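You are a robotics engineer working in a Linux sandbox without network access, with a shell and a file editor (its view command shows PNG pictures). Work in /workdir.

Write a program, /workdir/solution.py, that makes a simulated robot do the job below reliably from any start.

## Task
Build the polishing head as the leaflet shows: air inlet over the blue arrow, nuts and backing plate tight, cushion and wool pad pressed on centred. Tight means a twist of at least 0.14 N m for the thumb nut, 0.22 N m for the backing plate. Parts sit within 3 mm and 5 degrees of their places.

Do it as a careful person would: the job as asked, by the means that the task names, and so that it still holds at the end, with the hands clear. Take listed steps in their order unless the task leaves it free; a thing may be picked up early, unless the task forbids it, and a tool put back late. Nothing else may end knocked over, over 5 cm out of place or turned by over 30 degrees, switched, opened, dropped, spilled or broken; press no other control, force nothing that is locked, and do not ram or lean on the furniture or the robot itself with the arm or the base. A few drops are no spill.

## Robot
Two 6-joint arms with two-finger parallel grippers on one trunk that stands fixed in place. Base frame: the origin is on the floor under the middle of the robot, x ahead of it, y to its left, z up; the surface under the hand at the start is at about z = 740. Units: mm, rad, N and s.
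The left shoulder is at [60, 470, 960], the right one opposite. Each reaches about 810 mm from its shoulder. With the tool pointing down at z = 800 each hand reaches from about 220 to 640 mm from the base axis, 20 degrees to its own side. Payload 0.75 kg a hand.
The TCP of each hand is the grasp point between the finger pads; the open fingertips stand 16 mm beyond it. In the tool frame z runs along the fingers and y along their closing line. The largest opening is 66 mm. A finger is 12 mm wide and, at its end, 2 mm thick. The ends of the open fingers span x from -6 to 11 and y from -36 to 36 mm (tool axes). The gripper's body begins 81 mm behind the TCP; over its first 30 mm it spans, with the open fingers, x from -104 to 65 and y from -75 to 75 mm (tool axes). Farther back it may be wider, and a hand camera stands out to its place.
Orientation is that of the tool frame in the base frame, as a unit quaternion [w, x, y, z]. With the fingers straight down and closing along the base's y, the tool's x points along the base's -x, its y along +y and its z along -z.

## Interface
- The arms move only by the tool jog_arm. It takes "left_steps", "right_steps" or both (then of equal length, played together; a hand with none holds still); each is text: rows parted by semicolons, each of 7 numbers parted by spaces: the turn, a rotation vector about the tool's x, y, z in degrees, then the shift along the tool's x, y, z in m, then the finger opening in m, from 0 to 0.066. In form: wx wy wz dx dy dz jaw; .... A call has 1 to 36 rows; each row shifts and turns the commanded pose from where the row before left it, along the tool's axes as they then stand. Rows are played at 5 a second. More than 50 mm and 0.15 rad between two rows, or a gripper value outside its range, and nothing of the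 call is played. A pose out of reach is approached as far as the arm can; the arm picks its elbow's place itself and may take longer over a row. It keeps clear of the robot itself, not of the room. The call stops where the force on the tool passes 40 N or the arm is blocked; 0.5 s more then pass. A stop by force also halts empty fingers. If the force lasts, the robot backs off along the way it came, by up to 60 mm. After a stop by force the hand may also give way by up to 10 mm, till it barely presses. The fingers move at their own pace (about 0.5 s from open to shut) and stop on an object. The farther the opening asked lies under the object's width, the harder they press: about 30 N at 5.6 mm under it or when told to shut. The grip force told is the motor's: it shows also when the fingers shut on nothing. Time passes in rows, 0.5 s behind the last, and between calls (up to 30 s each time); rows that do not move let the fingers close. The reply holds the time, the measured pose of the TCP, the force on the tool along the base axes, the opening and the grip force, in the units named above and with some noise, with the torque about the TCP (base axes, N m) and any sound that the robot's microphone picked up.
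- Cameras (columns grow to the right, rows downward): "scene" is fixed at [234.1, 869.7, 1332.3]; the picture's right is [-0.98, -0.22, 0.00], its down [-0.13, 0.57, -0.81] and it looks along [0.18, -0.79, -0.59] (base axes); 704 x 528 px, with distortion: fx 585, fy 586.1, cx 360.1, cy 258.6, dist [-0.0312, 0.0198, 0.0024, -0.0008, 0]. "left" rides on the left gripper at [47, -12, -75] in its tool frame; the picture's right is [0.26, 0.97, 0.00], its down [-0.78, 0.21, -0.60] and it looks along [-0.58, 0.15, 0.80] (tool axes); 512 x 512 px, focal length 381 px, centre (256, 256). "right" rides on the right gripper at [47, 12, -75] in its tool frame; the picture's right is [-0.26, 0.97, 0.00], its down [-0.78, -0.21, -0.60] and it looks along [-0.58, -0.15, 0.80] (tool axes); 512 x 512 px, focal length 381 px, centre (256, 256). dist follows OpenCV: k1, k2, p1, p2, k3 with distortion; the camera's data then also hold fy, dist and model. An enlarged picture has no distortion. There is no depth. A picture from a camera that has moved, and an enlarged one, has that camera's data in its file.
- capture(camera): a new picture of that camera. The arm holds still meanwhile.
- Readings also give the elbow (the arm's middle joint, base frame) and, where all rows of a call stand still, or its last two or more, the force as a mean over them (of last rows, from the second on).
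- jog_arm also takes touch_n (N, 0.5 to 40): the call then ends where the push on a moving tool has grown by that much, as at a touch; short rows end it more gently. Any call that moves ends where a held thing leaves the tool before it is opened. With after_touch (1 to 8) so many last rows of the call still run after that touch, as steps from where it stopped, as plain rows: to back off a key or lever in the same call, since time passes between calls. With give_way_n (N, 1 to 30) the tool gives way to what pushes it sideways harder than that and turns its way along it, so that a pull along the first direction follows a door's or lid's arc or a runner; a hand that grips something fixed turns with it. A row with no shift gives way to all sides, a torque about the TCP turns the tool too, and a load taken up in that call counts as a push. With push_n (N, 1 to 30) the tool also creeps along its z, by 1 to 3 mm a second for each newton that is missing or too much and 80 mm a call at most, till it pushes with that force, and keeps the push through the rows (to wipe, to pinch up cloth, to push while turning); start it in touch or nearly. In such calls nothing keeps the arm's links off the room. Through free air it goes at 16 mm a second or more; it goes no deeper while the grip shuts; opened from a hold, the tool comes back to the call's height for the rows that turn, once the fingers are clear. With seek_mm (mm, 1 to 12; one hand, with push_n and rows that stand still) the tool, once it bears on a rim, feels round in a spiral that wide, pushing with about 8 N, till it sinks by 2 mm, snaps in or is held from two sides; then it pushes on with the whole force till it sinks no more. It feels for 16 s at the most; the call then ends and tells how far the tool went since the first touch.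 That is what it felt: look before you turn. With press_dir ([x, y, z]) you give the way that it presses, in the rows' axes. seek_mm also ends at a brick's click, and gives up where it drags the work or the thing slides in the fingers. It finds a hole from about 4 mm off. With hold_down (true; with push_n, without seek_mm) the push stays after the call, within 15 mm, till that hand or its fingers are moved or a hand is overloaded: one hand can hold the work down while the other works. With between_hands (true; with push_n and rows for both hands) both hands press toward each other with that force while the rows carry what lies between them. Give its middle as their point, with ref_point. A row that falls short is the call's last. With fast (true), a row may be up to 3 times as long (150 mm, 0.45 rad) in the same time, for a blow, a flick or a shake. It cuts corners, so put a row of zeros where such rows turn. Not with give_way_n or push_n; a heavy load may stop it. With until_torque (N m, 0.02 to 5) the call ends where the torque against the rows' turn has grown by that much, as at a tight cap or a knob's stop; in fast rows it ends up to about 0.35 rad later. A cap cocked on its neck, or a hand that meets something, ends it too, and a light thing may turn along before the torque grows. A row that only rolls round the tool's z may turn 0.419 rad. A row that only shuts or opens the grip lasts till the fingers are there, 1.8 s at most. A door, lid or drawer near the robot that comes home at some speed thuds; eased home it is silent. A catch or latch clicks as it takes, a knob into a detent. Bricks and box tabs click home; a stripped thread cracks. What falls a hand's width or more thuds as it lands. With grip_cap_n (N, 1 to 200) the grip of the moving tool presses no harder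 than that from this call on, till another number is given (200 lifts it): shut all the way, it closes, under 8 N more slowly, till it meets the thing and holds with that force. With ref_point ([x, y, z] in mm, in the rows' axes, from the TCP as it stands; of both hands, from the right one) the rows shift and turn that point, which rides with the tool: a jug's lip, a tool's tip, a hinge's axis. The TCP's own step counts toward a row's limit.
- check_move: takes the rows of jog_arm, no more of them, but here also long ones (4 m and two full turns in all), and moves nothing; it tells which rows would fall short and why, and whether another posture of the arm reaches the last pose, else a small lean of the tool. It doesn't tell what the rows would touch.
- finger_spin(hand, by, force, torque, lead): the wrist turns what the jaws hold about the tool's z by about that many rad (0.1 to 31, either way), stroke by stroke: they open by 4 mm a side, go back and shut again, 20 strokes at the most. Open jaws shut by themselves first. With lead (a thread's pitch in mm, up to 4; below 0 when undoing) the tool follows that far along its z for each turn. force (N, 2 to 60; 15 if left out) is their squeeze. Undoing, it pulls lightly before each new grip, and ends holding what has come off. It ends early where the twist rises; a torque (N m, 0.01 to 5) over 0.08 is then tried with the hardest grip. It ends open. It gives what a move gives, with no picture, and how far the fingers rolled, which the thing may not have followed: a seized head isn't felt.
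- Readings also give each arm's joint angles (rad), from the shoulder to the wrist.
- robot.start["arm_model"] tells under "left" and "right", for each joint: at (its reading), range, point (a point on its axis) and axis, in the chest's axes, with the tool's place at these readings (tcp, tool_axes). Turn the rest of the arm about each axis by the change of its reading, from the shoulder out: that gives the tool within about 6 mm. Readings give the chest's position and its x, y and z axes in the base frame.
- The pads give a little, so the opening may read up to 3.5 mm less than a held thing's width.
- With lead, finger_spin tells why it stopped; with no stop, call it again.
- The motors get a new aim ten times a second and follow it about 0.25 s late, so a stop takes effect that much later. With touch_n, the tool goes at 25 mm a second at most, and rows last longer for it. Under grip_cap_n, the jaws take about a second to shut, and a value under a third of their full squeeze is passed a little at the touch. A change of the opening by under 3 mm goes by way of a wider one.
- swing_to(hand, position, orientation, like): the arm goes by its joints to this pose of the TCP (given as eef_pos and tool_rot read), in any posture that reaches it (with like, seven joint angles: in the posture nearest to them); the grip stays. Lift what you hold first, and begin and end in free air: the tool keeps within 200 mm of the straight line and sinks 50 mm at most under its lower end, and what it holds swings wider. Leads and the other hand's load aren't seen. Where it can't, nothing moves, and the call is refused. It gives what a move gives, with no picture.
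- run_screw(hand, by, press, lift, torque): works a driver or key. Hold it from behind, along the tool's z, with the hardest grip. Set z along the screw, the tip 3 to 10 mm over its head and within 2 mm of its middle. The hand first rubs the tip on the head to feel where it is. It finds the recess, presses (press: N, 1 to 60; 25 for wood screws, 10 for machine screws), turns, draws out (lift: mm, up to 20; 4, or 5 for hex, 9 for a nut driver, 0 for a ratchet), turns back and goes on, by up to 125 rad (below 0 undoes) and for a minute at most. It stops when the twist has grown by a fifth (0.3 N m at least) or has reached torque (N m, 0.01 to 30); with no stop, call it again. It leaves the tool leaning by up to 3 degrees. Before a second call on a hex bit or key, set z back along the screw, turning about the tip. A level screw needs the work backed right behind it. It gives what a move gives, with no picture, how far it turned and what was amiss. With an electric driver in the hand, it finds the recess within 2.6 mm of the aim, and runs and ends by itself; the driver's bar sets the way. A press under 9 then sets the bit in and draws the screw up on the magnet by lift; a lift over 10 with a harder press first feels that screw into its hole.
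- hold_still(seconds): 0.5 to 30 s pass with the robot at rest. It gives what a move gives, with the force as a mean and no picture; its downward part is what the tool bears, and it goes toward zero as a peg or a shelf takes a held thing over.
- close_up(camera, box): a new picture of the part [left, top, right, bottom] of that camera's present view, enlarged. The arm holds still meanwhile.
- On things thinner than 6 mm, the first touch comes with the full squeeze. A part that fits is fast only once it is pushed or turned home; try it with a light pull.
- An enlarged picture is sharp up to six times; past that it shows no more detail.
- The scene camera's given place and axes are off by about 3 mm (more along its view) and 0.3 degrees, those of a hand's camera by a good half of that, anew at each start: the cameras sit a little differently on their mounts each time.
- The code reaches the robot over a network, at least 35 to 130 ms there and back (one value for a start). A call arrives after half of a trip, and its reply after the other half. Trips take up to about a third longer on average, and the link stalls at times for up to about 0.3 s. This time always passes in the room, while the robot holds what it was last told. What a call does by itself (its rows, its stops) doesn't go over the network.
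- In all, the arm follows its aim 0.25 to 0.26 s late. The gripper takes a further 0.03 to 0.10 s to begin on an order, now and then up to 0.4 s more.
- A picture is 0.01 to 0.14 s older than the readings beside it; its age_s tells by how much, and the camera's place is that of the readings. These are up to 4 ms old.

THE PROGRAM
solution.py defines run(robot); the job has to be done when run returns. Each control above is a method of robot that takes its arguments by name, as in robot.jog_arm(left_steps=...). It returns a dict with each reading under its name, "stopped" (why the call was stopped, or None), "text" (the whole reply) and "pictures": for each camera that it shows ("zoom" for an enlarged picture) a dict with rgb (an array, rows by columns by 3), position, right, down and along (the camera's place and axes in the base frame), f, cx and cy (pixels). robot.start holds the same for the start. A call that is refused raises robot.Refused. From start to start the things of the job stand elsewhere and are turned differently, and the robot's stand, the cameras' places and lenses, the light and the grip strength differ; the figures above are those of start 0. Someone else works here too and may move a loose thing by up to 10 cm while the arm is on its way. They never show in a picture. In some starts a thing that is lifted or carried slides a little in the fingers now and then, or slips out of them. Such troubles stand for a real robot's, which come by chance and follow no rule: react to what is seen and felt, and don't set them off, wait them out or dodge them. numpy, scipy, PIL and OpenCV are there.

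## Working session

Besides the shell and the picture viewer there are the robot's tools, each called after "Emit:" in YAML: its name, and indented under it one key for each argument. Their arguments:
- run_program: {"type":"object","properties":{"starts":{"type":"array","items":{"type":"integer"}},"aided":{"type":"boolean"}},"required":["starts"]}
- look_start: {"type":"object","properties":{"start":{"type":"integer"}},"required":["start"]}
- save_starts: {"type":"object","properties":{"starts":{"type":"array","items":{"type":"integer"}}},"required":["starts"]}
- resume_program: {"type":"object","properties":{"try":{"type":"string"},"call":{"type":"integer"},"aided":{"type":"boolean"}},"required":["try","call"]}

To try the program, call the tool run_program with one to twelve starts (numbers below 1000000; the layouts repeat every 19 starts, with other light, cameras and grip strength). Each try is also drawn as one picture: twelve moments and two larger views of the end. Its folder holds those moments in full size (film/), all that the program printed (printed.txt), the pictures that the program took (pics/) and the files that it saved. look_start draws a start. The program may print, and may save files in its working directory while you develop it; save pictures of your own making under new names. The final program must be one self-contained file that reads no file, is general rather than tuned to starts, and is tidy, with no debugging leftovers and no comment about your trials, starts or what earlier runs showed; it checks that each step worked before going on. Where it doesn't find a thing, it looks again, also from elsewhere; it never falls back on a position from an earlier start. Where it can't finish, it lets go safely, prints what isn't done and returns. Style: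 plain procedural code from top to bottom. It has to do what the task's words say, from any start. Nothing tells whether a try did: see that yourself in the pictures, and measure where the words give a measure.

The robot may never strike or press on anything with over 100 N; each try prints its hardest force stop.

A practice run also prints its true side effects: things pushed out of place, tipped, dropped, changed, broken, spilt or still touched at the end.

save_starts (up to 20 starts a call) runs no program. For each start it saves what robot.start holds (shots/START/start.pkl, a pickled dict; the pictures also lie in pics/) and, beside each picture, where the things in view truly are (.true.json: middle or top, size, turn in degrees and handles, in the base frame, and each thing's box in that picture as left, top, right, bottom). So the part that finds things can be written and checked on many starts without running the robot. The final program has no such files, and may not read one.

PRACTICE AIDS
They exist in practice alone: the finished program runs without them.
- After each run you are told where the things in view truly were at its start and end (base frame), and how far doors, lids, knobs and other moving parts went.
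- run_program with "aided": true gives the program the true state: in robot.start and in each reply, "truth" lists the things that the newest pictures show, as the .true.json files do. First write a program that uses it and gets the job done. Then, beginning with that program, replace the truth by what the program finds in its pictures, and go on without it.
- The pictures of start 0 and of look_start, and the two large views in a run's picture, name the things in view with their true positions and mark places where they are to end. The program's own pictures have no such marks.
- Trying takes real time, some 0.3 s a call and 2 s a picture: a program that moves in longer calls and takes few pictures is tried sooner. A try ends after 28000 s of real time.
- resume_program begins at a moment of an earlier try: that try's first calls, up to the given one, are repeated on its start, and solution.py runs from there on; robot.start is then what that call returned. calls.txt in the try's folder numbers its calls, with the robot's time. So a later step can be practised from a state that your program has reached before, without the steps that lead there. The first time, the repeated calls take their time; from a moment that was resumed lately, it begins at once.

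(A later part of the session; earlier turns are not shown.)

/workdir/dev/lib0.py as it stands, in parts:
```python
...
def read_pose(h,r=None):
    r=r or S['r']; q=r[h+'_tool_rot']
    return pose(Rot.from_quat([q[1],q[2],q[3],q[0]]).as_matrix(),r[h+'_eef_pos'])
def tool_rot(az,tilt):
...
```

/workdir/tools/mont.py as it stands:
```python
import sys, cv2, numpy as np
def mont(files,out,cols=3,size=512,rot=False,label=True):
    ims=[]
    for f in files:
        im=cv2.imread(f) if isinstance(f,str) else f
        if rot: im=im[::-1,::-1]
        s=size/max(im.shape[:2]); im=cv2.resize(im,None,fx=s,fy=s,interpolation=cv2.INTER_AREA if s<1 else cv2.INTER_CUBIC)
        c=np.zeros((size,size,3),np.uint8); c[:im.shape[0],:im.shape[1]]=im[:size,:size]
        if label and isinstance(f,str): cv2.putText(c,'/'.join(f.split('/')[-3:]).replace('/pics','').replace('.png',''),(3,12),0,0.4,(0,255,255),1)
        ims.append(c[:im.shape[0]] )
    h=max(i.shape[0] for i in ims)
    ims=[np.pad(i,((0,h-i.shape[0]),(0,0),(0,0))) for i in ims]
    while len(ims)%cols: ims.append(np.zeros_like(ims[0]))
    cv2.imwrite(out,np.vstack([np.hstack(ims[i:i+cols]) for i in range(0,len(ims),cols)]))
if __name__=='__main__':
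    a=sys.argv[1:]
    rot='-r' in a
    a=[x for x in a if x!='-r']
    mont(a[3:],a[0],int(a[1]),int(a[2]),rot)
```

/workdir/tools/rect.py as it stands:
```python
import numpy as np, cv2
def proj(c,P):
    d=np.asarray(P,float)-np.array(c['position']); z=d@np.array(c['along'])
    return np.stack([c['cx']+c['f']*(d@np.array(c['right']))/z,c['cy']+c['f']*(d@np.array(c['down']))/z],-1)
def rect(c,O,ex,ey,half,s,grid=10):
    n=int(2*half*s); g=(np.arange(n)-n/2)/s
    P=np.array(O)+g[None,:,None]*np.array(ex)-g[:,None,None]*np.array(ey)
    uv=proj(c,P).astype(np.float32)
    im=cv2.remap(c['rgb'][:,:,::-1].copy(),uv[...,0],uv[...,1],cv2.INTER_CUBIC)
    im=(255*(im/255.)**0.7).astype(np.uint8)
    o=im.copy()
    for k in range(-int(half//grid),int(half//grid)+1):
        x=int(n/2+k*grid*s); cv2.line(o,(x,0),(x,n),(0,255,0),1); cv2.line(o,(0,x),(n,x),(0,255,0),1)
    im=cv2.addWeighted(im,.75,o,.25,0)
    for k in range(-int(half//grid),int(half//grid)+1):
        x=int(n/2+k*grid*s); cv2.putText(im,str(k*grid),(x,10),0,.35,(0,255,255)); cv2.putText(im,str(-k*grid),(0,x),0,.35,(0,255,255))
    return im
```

View /tmp/a.png

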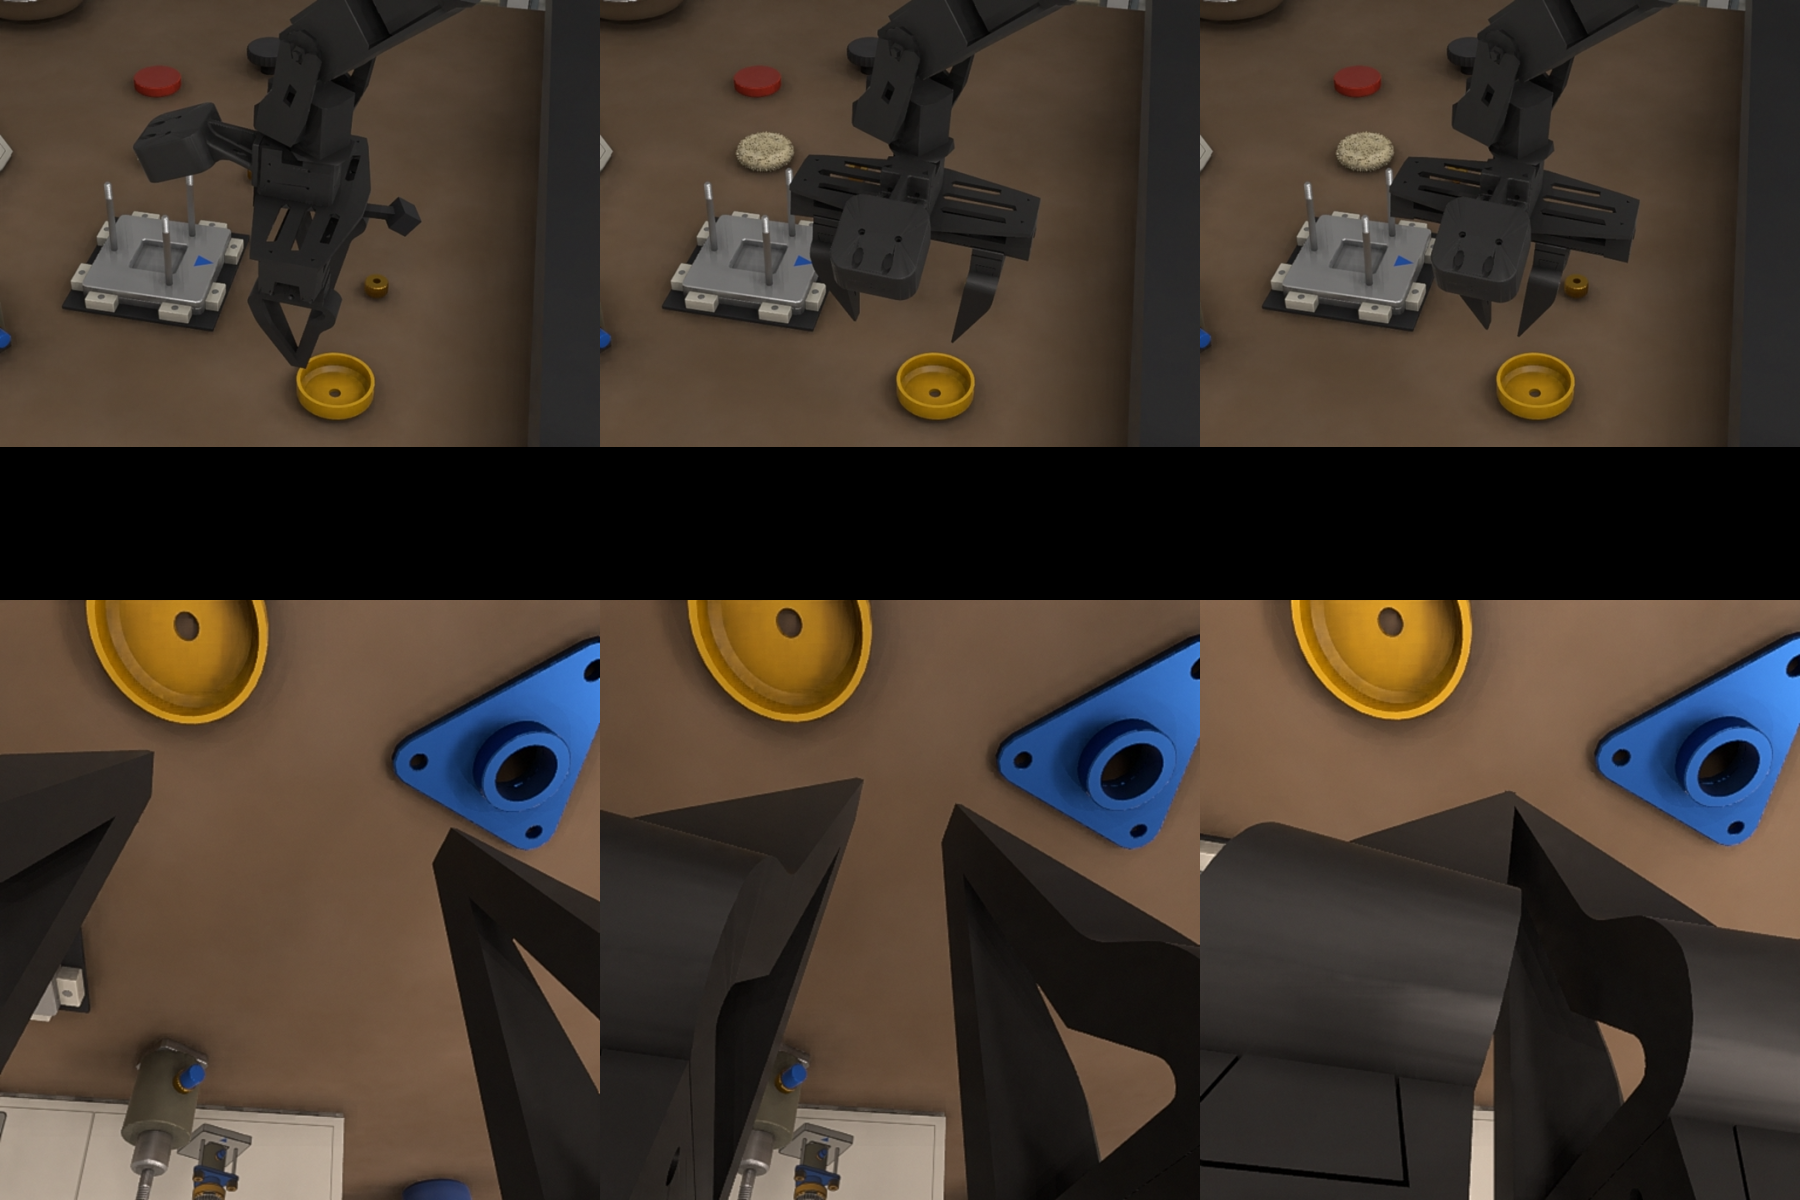

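View /tmp/b.png

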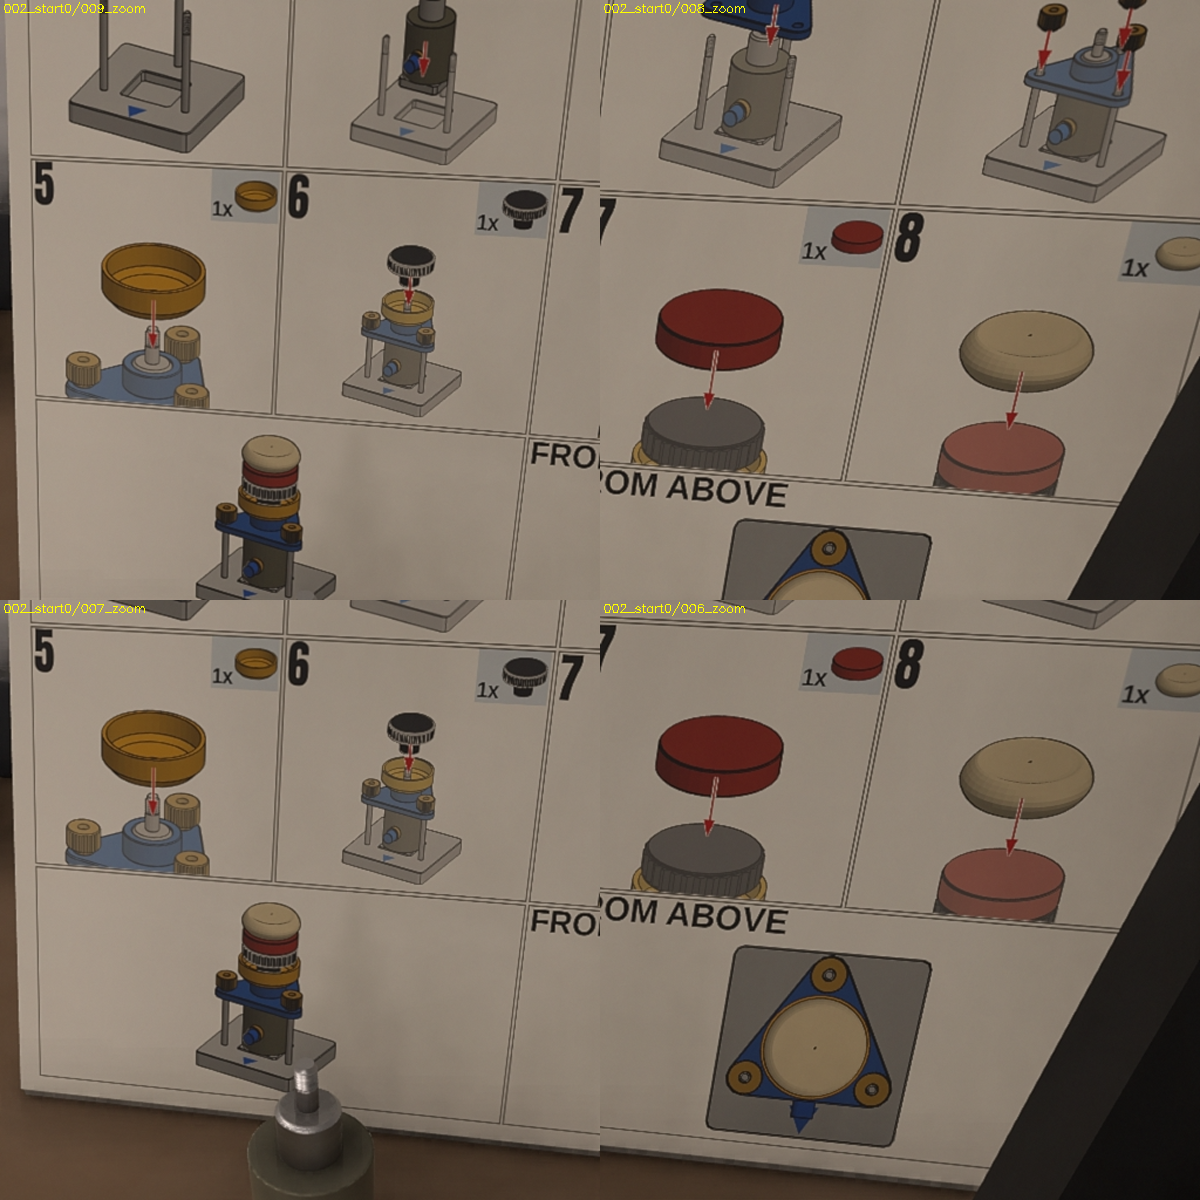

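```bash
cd /workdir; rm /tmp/a.png /tmp/b.png; cat >> tools/rect.py <<'E'
import json
def load(f):
    c=json.load(open(f.replace('.png','.json'))); c['rgb']=cv2.imread(f)[:,:,::-1].copy()
    for k in('position','right','down','along'): c[k]=np.array(c[k])
    return c
E
python3 - <<'E'
import pickle,sys,cv2,numpy as np
sys.path.insert(0,'tools')
from mont import mont
from rect import *
d=pickle.load(open('runs/005_start0/idx.pkl','rb')); e=pickle.load(open('runs/005_start7/idx.pkl','rb'))
c=load('runs/002_start0/pics/012_zoom.png')
a=rect(c,[490,170,760],[1,0,0],[0,1,0],75,5)
b=rect(load('runs/002_start0/pics/010_zoom.png'),[490,170,760],[1,0,0],[0,1,0],75,5)
cv2.imwrite('/tmp/a.png',np.hstack([a,b]))
ims=[]
for k in ['air motor','backing plate','splash guard','thumb nut','small wool pad','clamp flange']:
    c,t=d[k]; v=np.array(t['centre'])-c['position']; v[2]=0; v/=np.linalg.norm(v)
    half=60 if k=='air motor' else 20 if k=='thumb nut' else 50
    ims.append(rect(c,[*t['centre'][:2],740+(50 if k=='air motor' else 10)],[v[1],-v[0],0],[0,0,1],half,250/half))
    print(k,np.degrees(np.arctan2(c['position'][2]-750,np.linalg.norm((np.array(t['centre'])-c['position'])[:2]))))
mont(ims,'/tmp/b.png',3,500)
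E
```

```text
air motor 40.66697037303751
backing plate 27.77263906542861
splash guard 44.5491091539775
thumb nut 38.930380994876
small wool pad 32.16337653696274
clamp flange 52.000986332138275
```

View /tmp/a.png

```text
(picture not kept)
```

View /tmp/b.png

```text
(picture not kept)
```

```bash
cd /workdir
cat > dev/geo.py <<'E'
import numpy as np
import cv2
from scipy.spatial.transform import Rotation

UP = np.array([0.0, 0.0, 1.0])

# ---------------------------------------------------------------- geometry

def pose(R=np.eye(3), p=(0, 0, 0)):
    T = np.eye(4)
    T[:3, :3], T[:3, 3] = R, p
    return T


def rot(v):
    return Rotation.from_rotvec(v).as_matrix()


def rotvec(R):
    return Rotation.from_matrix(R[:3, :3]).as_rotvec()


def rot_z(deg):
    return rot([0, 0, np.radians(deg)])


def shift(x, y, z):
    return pose(p=(x, y, z))


def inv(T):
    return pose(T[:3, :3].T, -T[:3, :3].T @ T[:3, 3])


def apply(T, P):
    return np.asarray(P, float) @ T[:3, :3].T + T[:3, 3]


def twist(d):
    """Pose from a shift (mm) and a rotation vector (degrees)."""
    return pose(rot(np.radians(d[3:])), d[:3])


def untwist(T):
    return np.r_[T[:3, 3], np.degrees(rotvec(T))]


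def norm(v):
    return float(np.linalg.norm(v))


def unit(v):
    return np.asarray(v, float) / np.linalg.norm(v, axis=-1, keepdims=True)


def wrap(deg, period=360):
    return (deg + period / 2) % period - period / 2


def heading(v):
    return float(np.degrees(np.arctan2(v[1], v[0])))
E
cat > dev/shapes.py <<'E'

# ---------------------------------------------------------------- shapes
# A shape holds sample points on its edges, round walls (whose outline depends
# on the view) and convex solids that hide what lies behind them.

def new_shape():
    return {'points': [], 'tangents': [], 'walls': [], 'solids': []}


def add_line(shape, a, b, n):
    a, b = np.array(a, float), np.array(b, float)
    shape['points'].append(a + np.outer((np.arange(n) + 1.0) / (n + 1), b - a))
    shape['tangents'].append(np.tile(unit(b - a), (n, 1)))


def add_outline(shape, corners, z, n):
    for a, b in zip(corners, np.roll(corners, -1, axis=0)):
        add_line(shape, [*a, z], [*b, z], n)


def add_circle(shape, r, z, n, T=np.eye(4), span=(0, 360)):
    a = np.radians(span[0] + (span[1] - span[0]) * (np.arange(n) + 0.5) / n)
    shape['points'].append(apply(T, np.c_[r * np.cos(a), r * np.sin(a), z + 0 * a]))
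    shape['tangents'].append(np.c_[-np.sin(a), np.cos(a), 0 * a] @ T[:3, :3].T)


def add_solid(shape, corners):
    shape['solids'].append(np.unique(ConvexHull(corners).equations.round(6), axis=0))


def add_prism(shape, corners, z0, z1):
    add_solid(shape, [[*c, z] for c in corners for z in (z0, z1)])


def ring(r, n=24):
    a = np.arange(n) * 2 * np.pi / n
    return r * np.c_[np.cos(a), np.sin(a)]


def add_round(shape, r, z0, z1, n, T=np.eye(4)):
    """A cylinder; n points are sampled on each side of its outline."""
    add_solid(shape, apply(T, [[*c, z] for c in ring(r) for z in (z0, z1)]))
    shape['walls'].append((T, r, z0, z1, n))


def box(x0, x1, y0, y1):
    return np.array([[x0, y0], [x1, y0], [x1, y1], [x0, y1]], float)


def add_square(shape, half, straight, z, n):
    """The straight parts of a square with rounded corners."""
    for k in range(4):
        R = rot_z(90 * k)
        add_line(shape, R @ [half, -straight, z], R @ [half, straight, z], n)


def rounded(corners, r):
    return np.concatenate([c + ring(r, 12) for c in corners])
E
cat > dev/fit.py <<'E'

# ---------------------------------------------------------------- edge fitting
# All poses here are in the camera's frame (x right, y down, z along the view).
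# A group is a list of (shape, pose in the group).

def pixels(pic, P):
    z = np.maximum(P[..., 2:], 1.0)
    return P[..., :2] / z * pic['f'] + [pic['cx'] - 0.5, pic['cy'] - 0.5]


def hidden(P, solids, margin):
    """Which of the points P lie behind one of the (shape, pose) pairs."""
    out = np.zeros(len(P), bool)
    for shape, T in solids:
        back = inv(T)
        eye, rays = back[:3, 3], P @ back[:3, :3].T
        for planes in shape['solids']:
            start = planes[:, :3] @ eye + planes[:, 3] - margin
            rate = rays @ planes[:, :3].T
            t = -start / np.where(np.abs(rate) < 1e-9, 1e-9, rate)
            enter = np.where(rate < 0, t, 0).max(axis=1)
            leave = np.where(rate >= 0, t, 1).min(axis=1)
            out |= np.maximum(enter, 0) < np.minimum(leave, 1)
    return out


def edge_samples(group, T):
    """Points and tangents of all edges and outlines, in the group's frame."""
    points, tangents = [], []
    for shape, A in group:
        for P, D in zip(shape['points'], shape['tangents']):
            points.append(apply(A, P))
            tangents.append(D @ A[:3, :3].T)
        for B, r, z0, z1, n in shape['walls']:
            eye = inv(T @ A @ B)[:3, 3]
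            spread = np.arccos(min(r / max(norm(eye[:2]), 1e-6), 1))
            z = z0 + (z1 - z0) * (np.arange(n) + 1.0) / (n + 1)
            for a in np.arctan2(eye[1], eye[0]) + np.array([-spread, spread]):
                points.append(apply(A @ B, np.c_[r * np.cos(a) + 0 * z, r * np.sin(a) + 0 * z, z]))
                tangents.append(np.tile((A @ B)[:3, 2], (n, 1)))
    return np.concatenate(points), np.concatenate(tangents)


def in_view(pic, group, T, P, blockers):
    Q = apply(T, P)
    u = pixels(pic, Q)
    h, w = pic['rgb'].shape[:2]
    ok = (Q[:, 2] > 10) & (u > 4).all(axis=1) & (u < [w - 5, h - 5]).all(axis=1)
    ok[ok] = ~hidden(Q[ok], [(s, T @ A) for s, A in group], -0.15)
    ok[ok] = ~hidden(Q[ok], blockers, 0.7)
    return ok


def image_normals(pic, T, P, D):
    u = pixels(pic, apply(T, P))
    t = unit(pixels(pic, apply(T, P + 0.1 * D)) - u + 1e-9)
    return u, np.c_[-t[:, 1], t[:, 0]]


def features(pic):
    """Brightness and two colour channels, scaled so that dark edges count too."""
    if 'features' not in pic:
        rgb = cv2.GaussianBlur(pic['rgb'].astype(np.float32), (0, 0), 0.7)
        r, g, b = cv2.split(np.sqrt(rgb + 6))
        pic['features'] = cv2.merge([(r + g + b) / 3, 1.2 * (r - g), 1.2 * (g - b)])
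    return pic['features']


def edge_response(pic, u, n, reach):
    """Edge strength along each normal, in steps of half a pixel."""
    s = np.arange(-2 * reach - 2, 2 * reach + 3) * 0.5
    strip = 0
    for side in (-1.5, 0, 1.5):
        at = (u + side * np.c_[n[:, 1], -n[:, 0]])[:, None] + s[None, :, None] * n[:, None]
        strip = strip + cv2.remap(features(pic), at.astype(np.float32), None, cv2.INTER_LINEAR,
                                  borderMode=cv2.BORDER_REPLICATE) / 3
    return s[1:-1], np.linalg.norm(strip[:, 2:] - strip[:, :-2], axis=2)


def match_edges(pic, u, n, reach):
    """Offset to the likeliest edge along each normal, and a weight from 0 to 1."""
    s, g = edge_response(pic, u, n, int(np.ceil(reach)))
    mid = g[:, 1:-1]
    peak = (mid >= g[:, :-2]) & (mid > g[:, 2:])
    worth = peak * mid / (mid + 0.5) * np.exp(-(s[1:-1] / reach) ** 2 * 1.5)
    k, i = worth.argmax(axis=1), np.arange(len(u))
    a, b, c = g[i, k], g[i, k + 1], g[i, k + 2]
    offset = s[k + 1] + 0.25 * np.clip((a - c) / np.minimum(a - 2 * b + c, -1e-6), -1, 1)
    return offset, peak[i, k] * np.clip((b - 0.07) / 0.25, 0, 1)


def search_shift(pic, u, n, reach):
    """The shift of all samples in the picture that meets the most edges."""
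    cell = max(1.0, reach / 18)
    if pic.get('cell') != cell:
        soft = cv2.GaussianBlur(features(pic), (0, 0), 0.7 * cell)
        gx, gy = cv2.Sobel(soft, -1, 1, 0) / 8 * cell, cv2.Sobel(soft, -1, 0, 1) / 8 * cell
        along = np.array([np.linalg.norm(gx * np.cos(a) + gy * np.sin(a), axis=2)
                          for a in np.arange(12, dtype=np.float32) * np.float32(np.pi / 12)])
        along = np.maximum(along - 0.7 * np.roll(along, 6, axis=0), 0)
        pic['cell'], pic['oriented'] = cell, along / (along + 0.3)
    steps = np.arange(-reach, reach + 0.01, cell)
    shifts = np.stack(np.meshgrid(steps, steps), -1).reshape(-1, 2)
    h, w = pic['rgb'].shape[:2]
    at = np.rint(u[None] + shifts[:, None]).astype(int)
    bins = np.rint(np.arctan2(n[:, 1], n[:, 0]) / (np.pi / 12)).astype(int) % 12
    score = pic['oriented'][bins, at[..., 1].clip(0, h - 1), at[..., 0].clip(0, w - 1)].mean(axis=1)
    score *= 1 - 0.08 * (shifts ** 2).sum(axis=1) / reach ** 2
    return shifts[score.argmax()], score.max()


def coarse_pose(pic, group, T, blockers, reach, trials):
    """Best of the trial twists of T, each slid across the view by up to reach mm."""
    found = []
    for d in trials:
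        A = T @ twist(np.array(d, float))
        P, D = edge_samples(group, A)
        ok = np.flatnonzero(in_view(pic, group, A, P, blockers))
        if len(ok) >= 12:
            ok = ok[::len(ok) // 300 + 1]
            scale = apply(A, P[ok])[:, 2].mean() / pic['f']
            reach_px = max(3, int(reach * pic['f'] / max(norm(T[:3, 3]), 60)))
            move, score = search_shift(pic, *image_normals(pic, A, P[ok], D[ok]), reach_px)
            found.append((score, shift(*(move * scale), 0) @ A))
    return [A for _, A in sorted(found, key=lambda f: -f[0])]


def refine_pose(pic, group, T, prior, sigma, blockers):
    """Pull the group's edges onto those in the picture, held back by the prior."""
    zoom = max(1.0, pic['f'] / max(norm(T[:3, 3]), 60) / 4)
    result = {'pose': T, 'score': 0.0, 'count': 0, 'info': np.diag(1 / sigma ** 2)}
    for reach in np.array([6, 6, 4, 4, 3, 3, 2, 2, 2]) * zoom:
        P, D = edge_samples(group, T)
        ok = in_view(pic, group, T, P, blockers)
        if ok.sum() < 12:
            break
        P, D = P[ok], D[ok]
        u, n = image_normals(pic, T, P, D)
        offset, weight = match_edges(pic, u, n, reach)
        J = np.stack([((pixels(pic, apply(T @ twist(d), P)) - u) * n).sum(axis=1) / 0.01
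                      for d in np.eye(6) * 0.01], axis=1)
        away, step = untwist(inv(prior) @ T), np.zeros(6)
        for _ in range(4):
            w = weight / (1 + ((offset - J @ step) / (reach / 4)) ** 2) / (reach * 0.7) ** 2
            info = J.T @ (w[:, None] * J) + np.diag(1 / sigma ** 2)
            step = np.linalg.solve(info, J.T @ (w * offset) - away / sigma ** 2)
        T = T @ twist(step)
        close = np.exp(-((offset - J @ step) / zoom) ** 2)
        result = {'pose': T, 'score': float((weight * close).mean()), 'count': len(P), 'info': info}
    return result


def fit_pose(pic, group, prior, sigma, blockers=(), reach=6, trials=((0,) * 6,), keep=2):
    """Pose of the group in the picture, with the share of its edges that were met."""
    sigma = np.array(sigma, float)
    starts = coarse_pose(pic, group, prior, blockers, reach, trials)[:keep] if reach else []
    fits = [refine_pose(pic, group, T, prior, sigma, blockers) for T in starts + [prior]]
    return max(fits, key=lambda f: f['score'] * min(1, f['count'] / 40))
E
cat > dev/models0.py <<'E'
STUDS = ring(40, 3)
FD=dict(top=20.,half=52.,bev=0.8,ph=21.,pin=19.8,floor=14.,tipx=-48.5,basex=-33.,aw=7.8,bz=13.,bin=52.4,bout=63.4,b0=19.,b1=43.5,sr=2.8,sx=58.,base=63.4,basez=4.,studr=3.,studz=87.,studR=40.,mid=13.)
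def flange_shape(d=FD):
    s=new_shape()
    add_prism(s,rounded(box(-47,47,-47,47),5),4,d['top']-d['bev'])
    add_square(s,d['half']-d['bev'],46,d['top'],16)
    add_square(s,d['half'],46,d['top']-d['bev'],16)
    add_square(s,d['ph'],17,d['top'],8)
    add_outline(s,[[d['tipx'],0],[d['basex'],-d['aw']],[d['basex'],d['aw']]],d['top'],8)
    b=d['base']
    add_prism(s,box(-b,b,-b,b),0,d['basez']); add_square(s,b,b,d['basez'],20)
    for k in range(4):
        R=rot_z(90*k)
        for y0,y1 in((d['b0'],d['b1']),(-d['b1'],-d['b0'])):
            c=box(d['bin'],d['bout'],y0,y1)@R[:2,:2].T
            add_prism(s,c,d['basez'],d['bz']); add_outline(s,c,d['bz'],4); add_outline(s,c,d['basez'],3)
            add_circle(s,d['sr'],d['bz']+.1,8,pose(p=R@[d['sx'],(y0+y1)/2,0]))
    for c in ring(d['studR'],3):
        add_round(s,d['studr'],d['top'],d['studz']-1,12,shift(*c,0))
        add_circle(s,d['studr'],d['studz']-1,8,shift(*c,0))
    return s
def finger_shape(jaw):
    s=new_shape()
    for sg in(1,-1):
        add_solid(s,[[x,sg*(jaw/2+y),z] for x,y,z in [(-8,-1,18),(13,-1,18),(-8,4,18),(13,4,18),(-25,-1,-35),(27,-1,-35),(-25,26,-35),(27,26,-35)]])
        add_solid(s,[[x,sg*(jaw/2+y),z] for x in(-28,31) for y in(-1,30) for z in(-35,-90)])
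    return s
E
cat > dev/vis.py <<'E'
import sys,json,pickle,glob
from scipy.spatial import ConvexHull
for f in('geo','shapes','fit','models0'): exec(open('/workdir/dev/%s.py'%f).read())
sys.path.insert(0,'/workdir/tools')
from mont import mont
from rect import load
np.set_printoptions(precision=2,suppress=True,linewidth=200)
def cam_pose(c):
    U,_,V=np.linalg.svd(np.c_[c['right'],c['down'],c['along']]); return pose(U@V,c['position'])
def read_pose(h,r):
    q=r[h+'_tool_rot']; return pose(Rotation.from_quat([q[1],q[2],q[3],q[0]]).as_matrix(),r[h+'_eef_pos'])
def mount(h):
    s=-1 if h=='left' else 1
    z=unit([-47,-s*12.,65]); x=unit([-s*12,47.,0]); return pose(np.c_[x,np.cross(z,x),z],[47,s*12,-75])
def overlay(pic,group,T,blockers=(),k=2,crop=True,im=None):
    if im is None: im=cv2.resize((255*(pic['rgb'][:,:,::-1]/255.)**.7).astype(np.uint8),None,fx=k,fy=k,interpolation=cv2.INTER_CUBIC)
    P,D=edge_samples(group,T); ok=in_view(pic,group,T,P,blockers)
    u=(pixels(pic,apply(T,P[ok]))+.5)*k-.5
    for p in u: cv2.circle(im,(int(p[0]*16),int(p[1]*16)),14,(0,255,0),-1,cv2.LINE_AA,4)
    if crop and len(u):
        c=(u.min(0)+u.max(0))/2; h=(u.max(0)-u.min(0)).max()/2+15*k
        im=cv2.getRectSubPix(im,(int(2*h),int(2*h)),tuple(c))
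    return im
E
cat > /tmp/t1.py <<'E'
exec(open('dev/vis.py').read())
import time
out={}
for st,h,y in((0,'left',170),(1,'right',-80),(4,'left',170)):
    D='runs/004_start%d/'%st
    L=pickle.load(open(D+'log.pkl','rb'))
    if st!=4: 
        s=pickle.load(open('shots/%d/start.pkl'%st,'rb')); print((inv(read_pose(h,s))@cam_pose(s['pictures'][h])).round(4)-mount(h))
    W=shift(490,y,740); G=[(flange_shape(),np.eye(4))]
    rows=[];ims=[]; t=time.time()
    for i,l in enumerate(L):
        if l[0]!='capture': continue
        pic=load(D+'pics/%03d_%s.png'%(i,h)); r=L[i-1][2]; C=cam_pose(pic)
        bl=[(finger_shape(66),inv(mount(h)))]
        f=fit_pose(pic,G,inv(C)@W,[50,50,50,8,8,8],bl,reach=40,trials=[(0,0,z,0,0,a) for a in(-6,-3,0,3,6) for z in(-10,10)],keep=3)
        Ct=W@inv(f['pose']); Tt=Ct@inv(mount(h)); Tr=C@inv(mount(h))
        if st==0: print(i,'%.2f %d'%(f['score'],f['count']),untwist(inv(Tr)@Tt))
        rows.append((pic,f,r,L[i-1][3][h],Tr,Tt)); ims.append(overlay(pic,G,f['pose'],bl))
    print(st,time.time()-t,np.array([r[1]['score'] for r in rows]))
    out[st]=(h,W,rows)
    if st==0: mont(ims[:6],'/tmp/a.png',3,500)
for st in out:
    for r in out[st][2]:
        for k in('features','oriented','cell'): r[0].pop(k,None)
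pickle.dump(out,open('/tmp/fix.pkl','wb'))
E
python3 /tmp/t1.py
```

```text
[[ 0.01  0.    0.   -0.17]
 [-0.    0.01  0.    0.06]
 [ 0.    0.    0.   -0.16]
 [ 0.    0.    0.    0.  ]]Traceback (most recent call last):
  File "/tmp/t1.py", line 13, in <module>
    pic=load(D+'pics/%03d_%s.png'%(i,h)); r=L[i-1][2]; C=cam_pose(pic)
  File "/workdir/tools/rect.py", line 20, in load
    c=json.load(open(f.replace('.png','.json'))); c['rgb']=cv2.imread(f)[:,:,::-1].copy()
                ~~~~^^^^^^^^^^^^^^^^^^^^^^^^^^^
FileNotFoundError: [Errno 2] No such file or directory: 'runs/004_start0/pics/004_left.json'
```

```bash
cd /workdir; python3 - <<'E'
exec(open('dev/vis.py').read())
for h in('left','right'):
    d=[]
    for st in range(19):
        s=pickle.load(open('shots/%d/start.pkl'%st,'rb')); d.append(untwist(inv(mount(h))@inv(read_pose(h,s))@cam_pose(s['pictures'][h])))
    print(np.mean(d,0),np.std(d,0))
E
sed -i "s|pic=load(D+'pics/%03d_%s.png'%(i,h));|pic=load(files[len(rows)+1]);|; s|    rows=\[\];ims=\[\];|    files=sorted(glob.glob(D+'pics/*_%s.png'%h)); rows=[];ims=[];|" /tmp/t1.py; python3 /tmp/t1.py
```

```text
[-0.66 -0.07 -0.08  0.14  0.34 -0.42] [0.44 0.34 0.29 0.04 0.06 0.07]
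[ 0.84 -0.19 -0.31  0.12 -0.32  0.41] [0.59 0.58 0.39 0.06 0.06 0.04]
[[ 0.01  0.    0.   -0.17]
 [-0.    0.01  0.    0.06]
 [ 0.    0.    0.   -0.16]
 [ 0.    0.    0.    0.  ]]
4 0.63 496 [-4.15 -4.61  0.15  0.12 -3.1   0.97]
7 0.69 519 [-8.18  2.09 -1.07 -2.83  3.52  0.44]
10 0.57 457 [ 0.43 -5.3  -6.65  1.71 -2.84  0.17]
13 0.67 507 [-7.74  1.32  1.24 -3.29 -1.01 -0.02]
16 0.64 473 [ 0.57 -1.22  8.22 -0.7   1.99  1.15]
19 0.70 500 [-7.02  0.35  2.21 -2.54 -2.4   0.55]
22 0.64 453 [-1.96 -5.07  4.96  0.13  3.67  1.48]
25 0.69 520 [-7.47  1.3   1.84 -3.31  2.63 -0.37]
28 0.67 529 [-9.3   2.74 -1.13 -3.66  2.1  -0.33]
31 0.63 479 [ 2.38 -2.6   6.94 -1.34  1.81  1.63]
34 0.61 491 [-2.07 -5.75 -3.    0.43 -3.03  0.52]
37 0.67 527 [-6.26 -1.34  1.39 -0.47 -2.62 -0.65]
40 0.64 492 [-5.68 -2.13  1.6  -2.18 -2.56  0.63]
43 0.59 465 [-0.31 -8.19 -2.22  1.1  -3.37  0.69]
46 0.60 495 [ 2.92 -2.08  1.35  1.08 -4.38  0.51]
49 0.68 503 [-5.67 -1.66  2.81 -2.32 -2.6   0.43]
52 0.65 481 [-6.88  2.13 -0.14 -2.47  3.34  0.81]
55 0.60 433 [ 0.88 -3.6  -4.07  1.21 -3.39  0.21]
58 0.59 483 [-2.11 -0.38  4.42 -2.83  1.12  1.4 ]
61 0.64 472 [-6.78 -7.3  -2.58  0.14 -1.86  2.4 ]
64 0.68 498 [-6.46  1.73  0.53 -2.41  3.4   0.64]
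67 0.70 512 [-6.01  1.71  2.23 -1.54  3.66  0.1 ]
70 0.67 503 [-6.37  2.45  1.36 -2.    3.4   0.73]
73 0.65 522 [-8.79  3.   -1.22 -3.55  2.1   0.04]
76 0.59 493 [-1.78 -0.68  4.72 -2.76  1.14  1.57]
79 0.61 479 [-3.68 -2.41  5.12 -1.89 -3.13  0.25]
82 0.61 467 [-1.72 -0.73  4.98 -2.41  1.49  1.27]
85 0.61 479 [-0.52 -1.11  2.49 -2.36  1.28  2.06]
88 0.63 487 [-0.06 -5.08 -2.52  1.03 -2.94 -0.67]
91 0.66 491 [-5.63 -1.16  2.33 -2.51 -2.29  1.03]
0 9.958510875701904 [0.63 0.69 0.57 0.67 0.64 0.7  0.64 0.69 0.67 0.63 0.61 0.67 0.64 0.59 0.6  0.68 0.65 0.6  0.59 0.64 0.68 0.7  0.67 0.65 0.59 0.61 0.61 0.61 0.63 0.66]
[[-0.01  0.    0.   -0.05]
 [-0.   -0.01 -0.    1.19]
 [-0.    0.    0.    0.11]
 [ 0.    0.    0.    0.  ]]
1 9.044794082641602 [0.62 0.7  0.62 0.72 0.69 0.57 0.63 0.63 0.69 0.64 0.61 0.65 0.63 0.65 0.62 0.62 0.6  0.71 0.72 0.62 0.61 0.58 0.66 0.65 0.63 0.74 0.64 0.68 0.67 0.58]
4 9.189329862594604 [0.62 0.68 0.56 0.67 0.63 0.69 0.61 0.69 0.67 0.61 0.61 0.67 0.64 0.56 0.6  0.67 0.63 0.6  0.59 0.65 0.66 0.71 0.66 0.64 0.6  0.62 0.58 0.6  0.61 0.66]
```

```bash
cd /workdir; cat > dev/kin0.py <<'E'
def fk(model,q,chest,links=False):
    T=shift(*chest); out=[]
    for a,p,q0,qi in zip(model['axis'],model['point'],model['at'],q):
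        a=np.array(a);p=np.array(p)
        if not a.any(): continue
        a=unit(a); out.append((apply(T,p),T[:3,:3]@a))
        R=rot(a*(qi-q0)); T=T@pose(R,p-R@p)
    U,_,V=np.linalg.svd(np.array(model['tool_axes']).T)
    T=T@pose(U@V,model['tcp'])
    return (T,out) if links else T
def jac(model,q,chest):
    T,ax=fk(model,q,chest,True)
    return np.array([np.r_[np.cross(a,T[:3,3]-p),a] for p,a in ax]).T,T,ax
E
sed -i "s/'models0')/'models0','kin0')/" dev/vis.py
cat > /tmp/t2.py <<'E'
exec(open('dev/vis.py').read())
out=pickle.load(open('/tmp/fix.pkl','rb'))
import matplotlib; matplotlib.use('Agg'); import matplotlib.pyplot as plt
fig,A=plt.subplots(3,6,figsize=(20,10))
for k,st in enumerate(out):
    h,W,rows=out[st]
    s=pickle.load(open('shots/%d/start.pkl'%st,'rb')); m=s['arm_model'][h]; ch=s['chest position']
    DQ=[];TQ=[];E=[]
    for pic,f,r,cmd,Tr,Tt in rows:
        q=r[h+'_joint angles']; J,T,ax=jac(m,q,ch)
        E.append(untwist(inv(T)@read_pose(h,r)))
        dq=np.zeros(6)
        for it in range(4):
            qq=np.array(q); qq[[0,1,3,4,5,6]]+=dq
            J,T2,_=jac(m,qq,ch); goal=Tt@inv(Tr)@T
            dq+=np.linalg.solve(J,np.r_[goal[:3,3]-T2[:3,3],rotvec(goal[:3,:3]@T2[:3,:3].T)])
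        com=apply(T,[-12,0,-110])
        TQ.append([np.cross(com-p,[0,0,-1])@a for p,a in ax]); DQ.append(np.degrees(dq))
    print(np.mean(E,0),np.std(E,0))
    DQ=np.array(DQ);TQ=np.array(TQ)
    for j in range(6): A[k,j].plot(TQ[:,j] if j else np.arange(len(DQ)),DQ[:,j],'o'); A[k,j].grid(); A[k,j].set_title('start %d joint %d'%(st,j+1))
plt.tight_layout(); plt.savefig('/tmp/b.png',dpi=75)
E
python3 /tmp/t2.py
```

```text
Traceback (most recent call last):
  File "/tmp/t2.py", line 3, in <module>
    import matplotlib; matplotlib.use('Agg'); import matplotlib.pyplot as plt
    ^^^^^^^^^^^^^^^^^
ModuleNotFoundError: No module named 'matplotlib'
```

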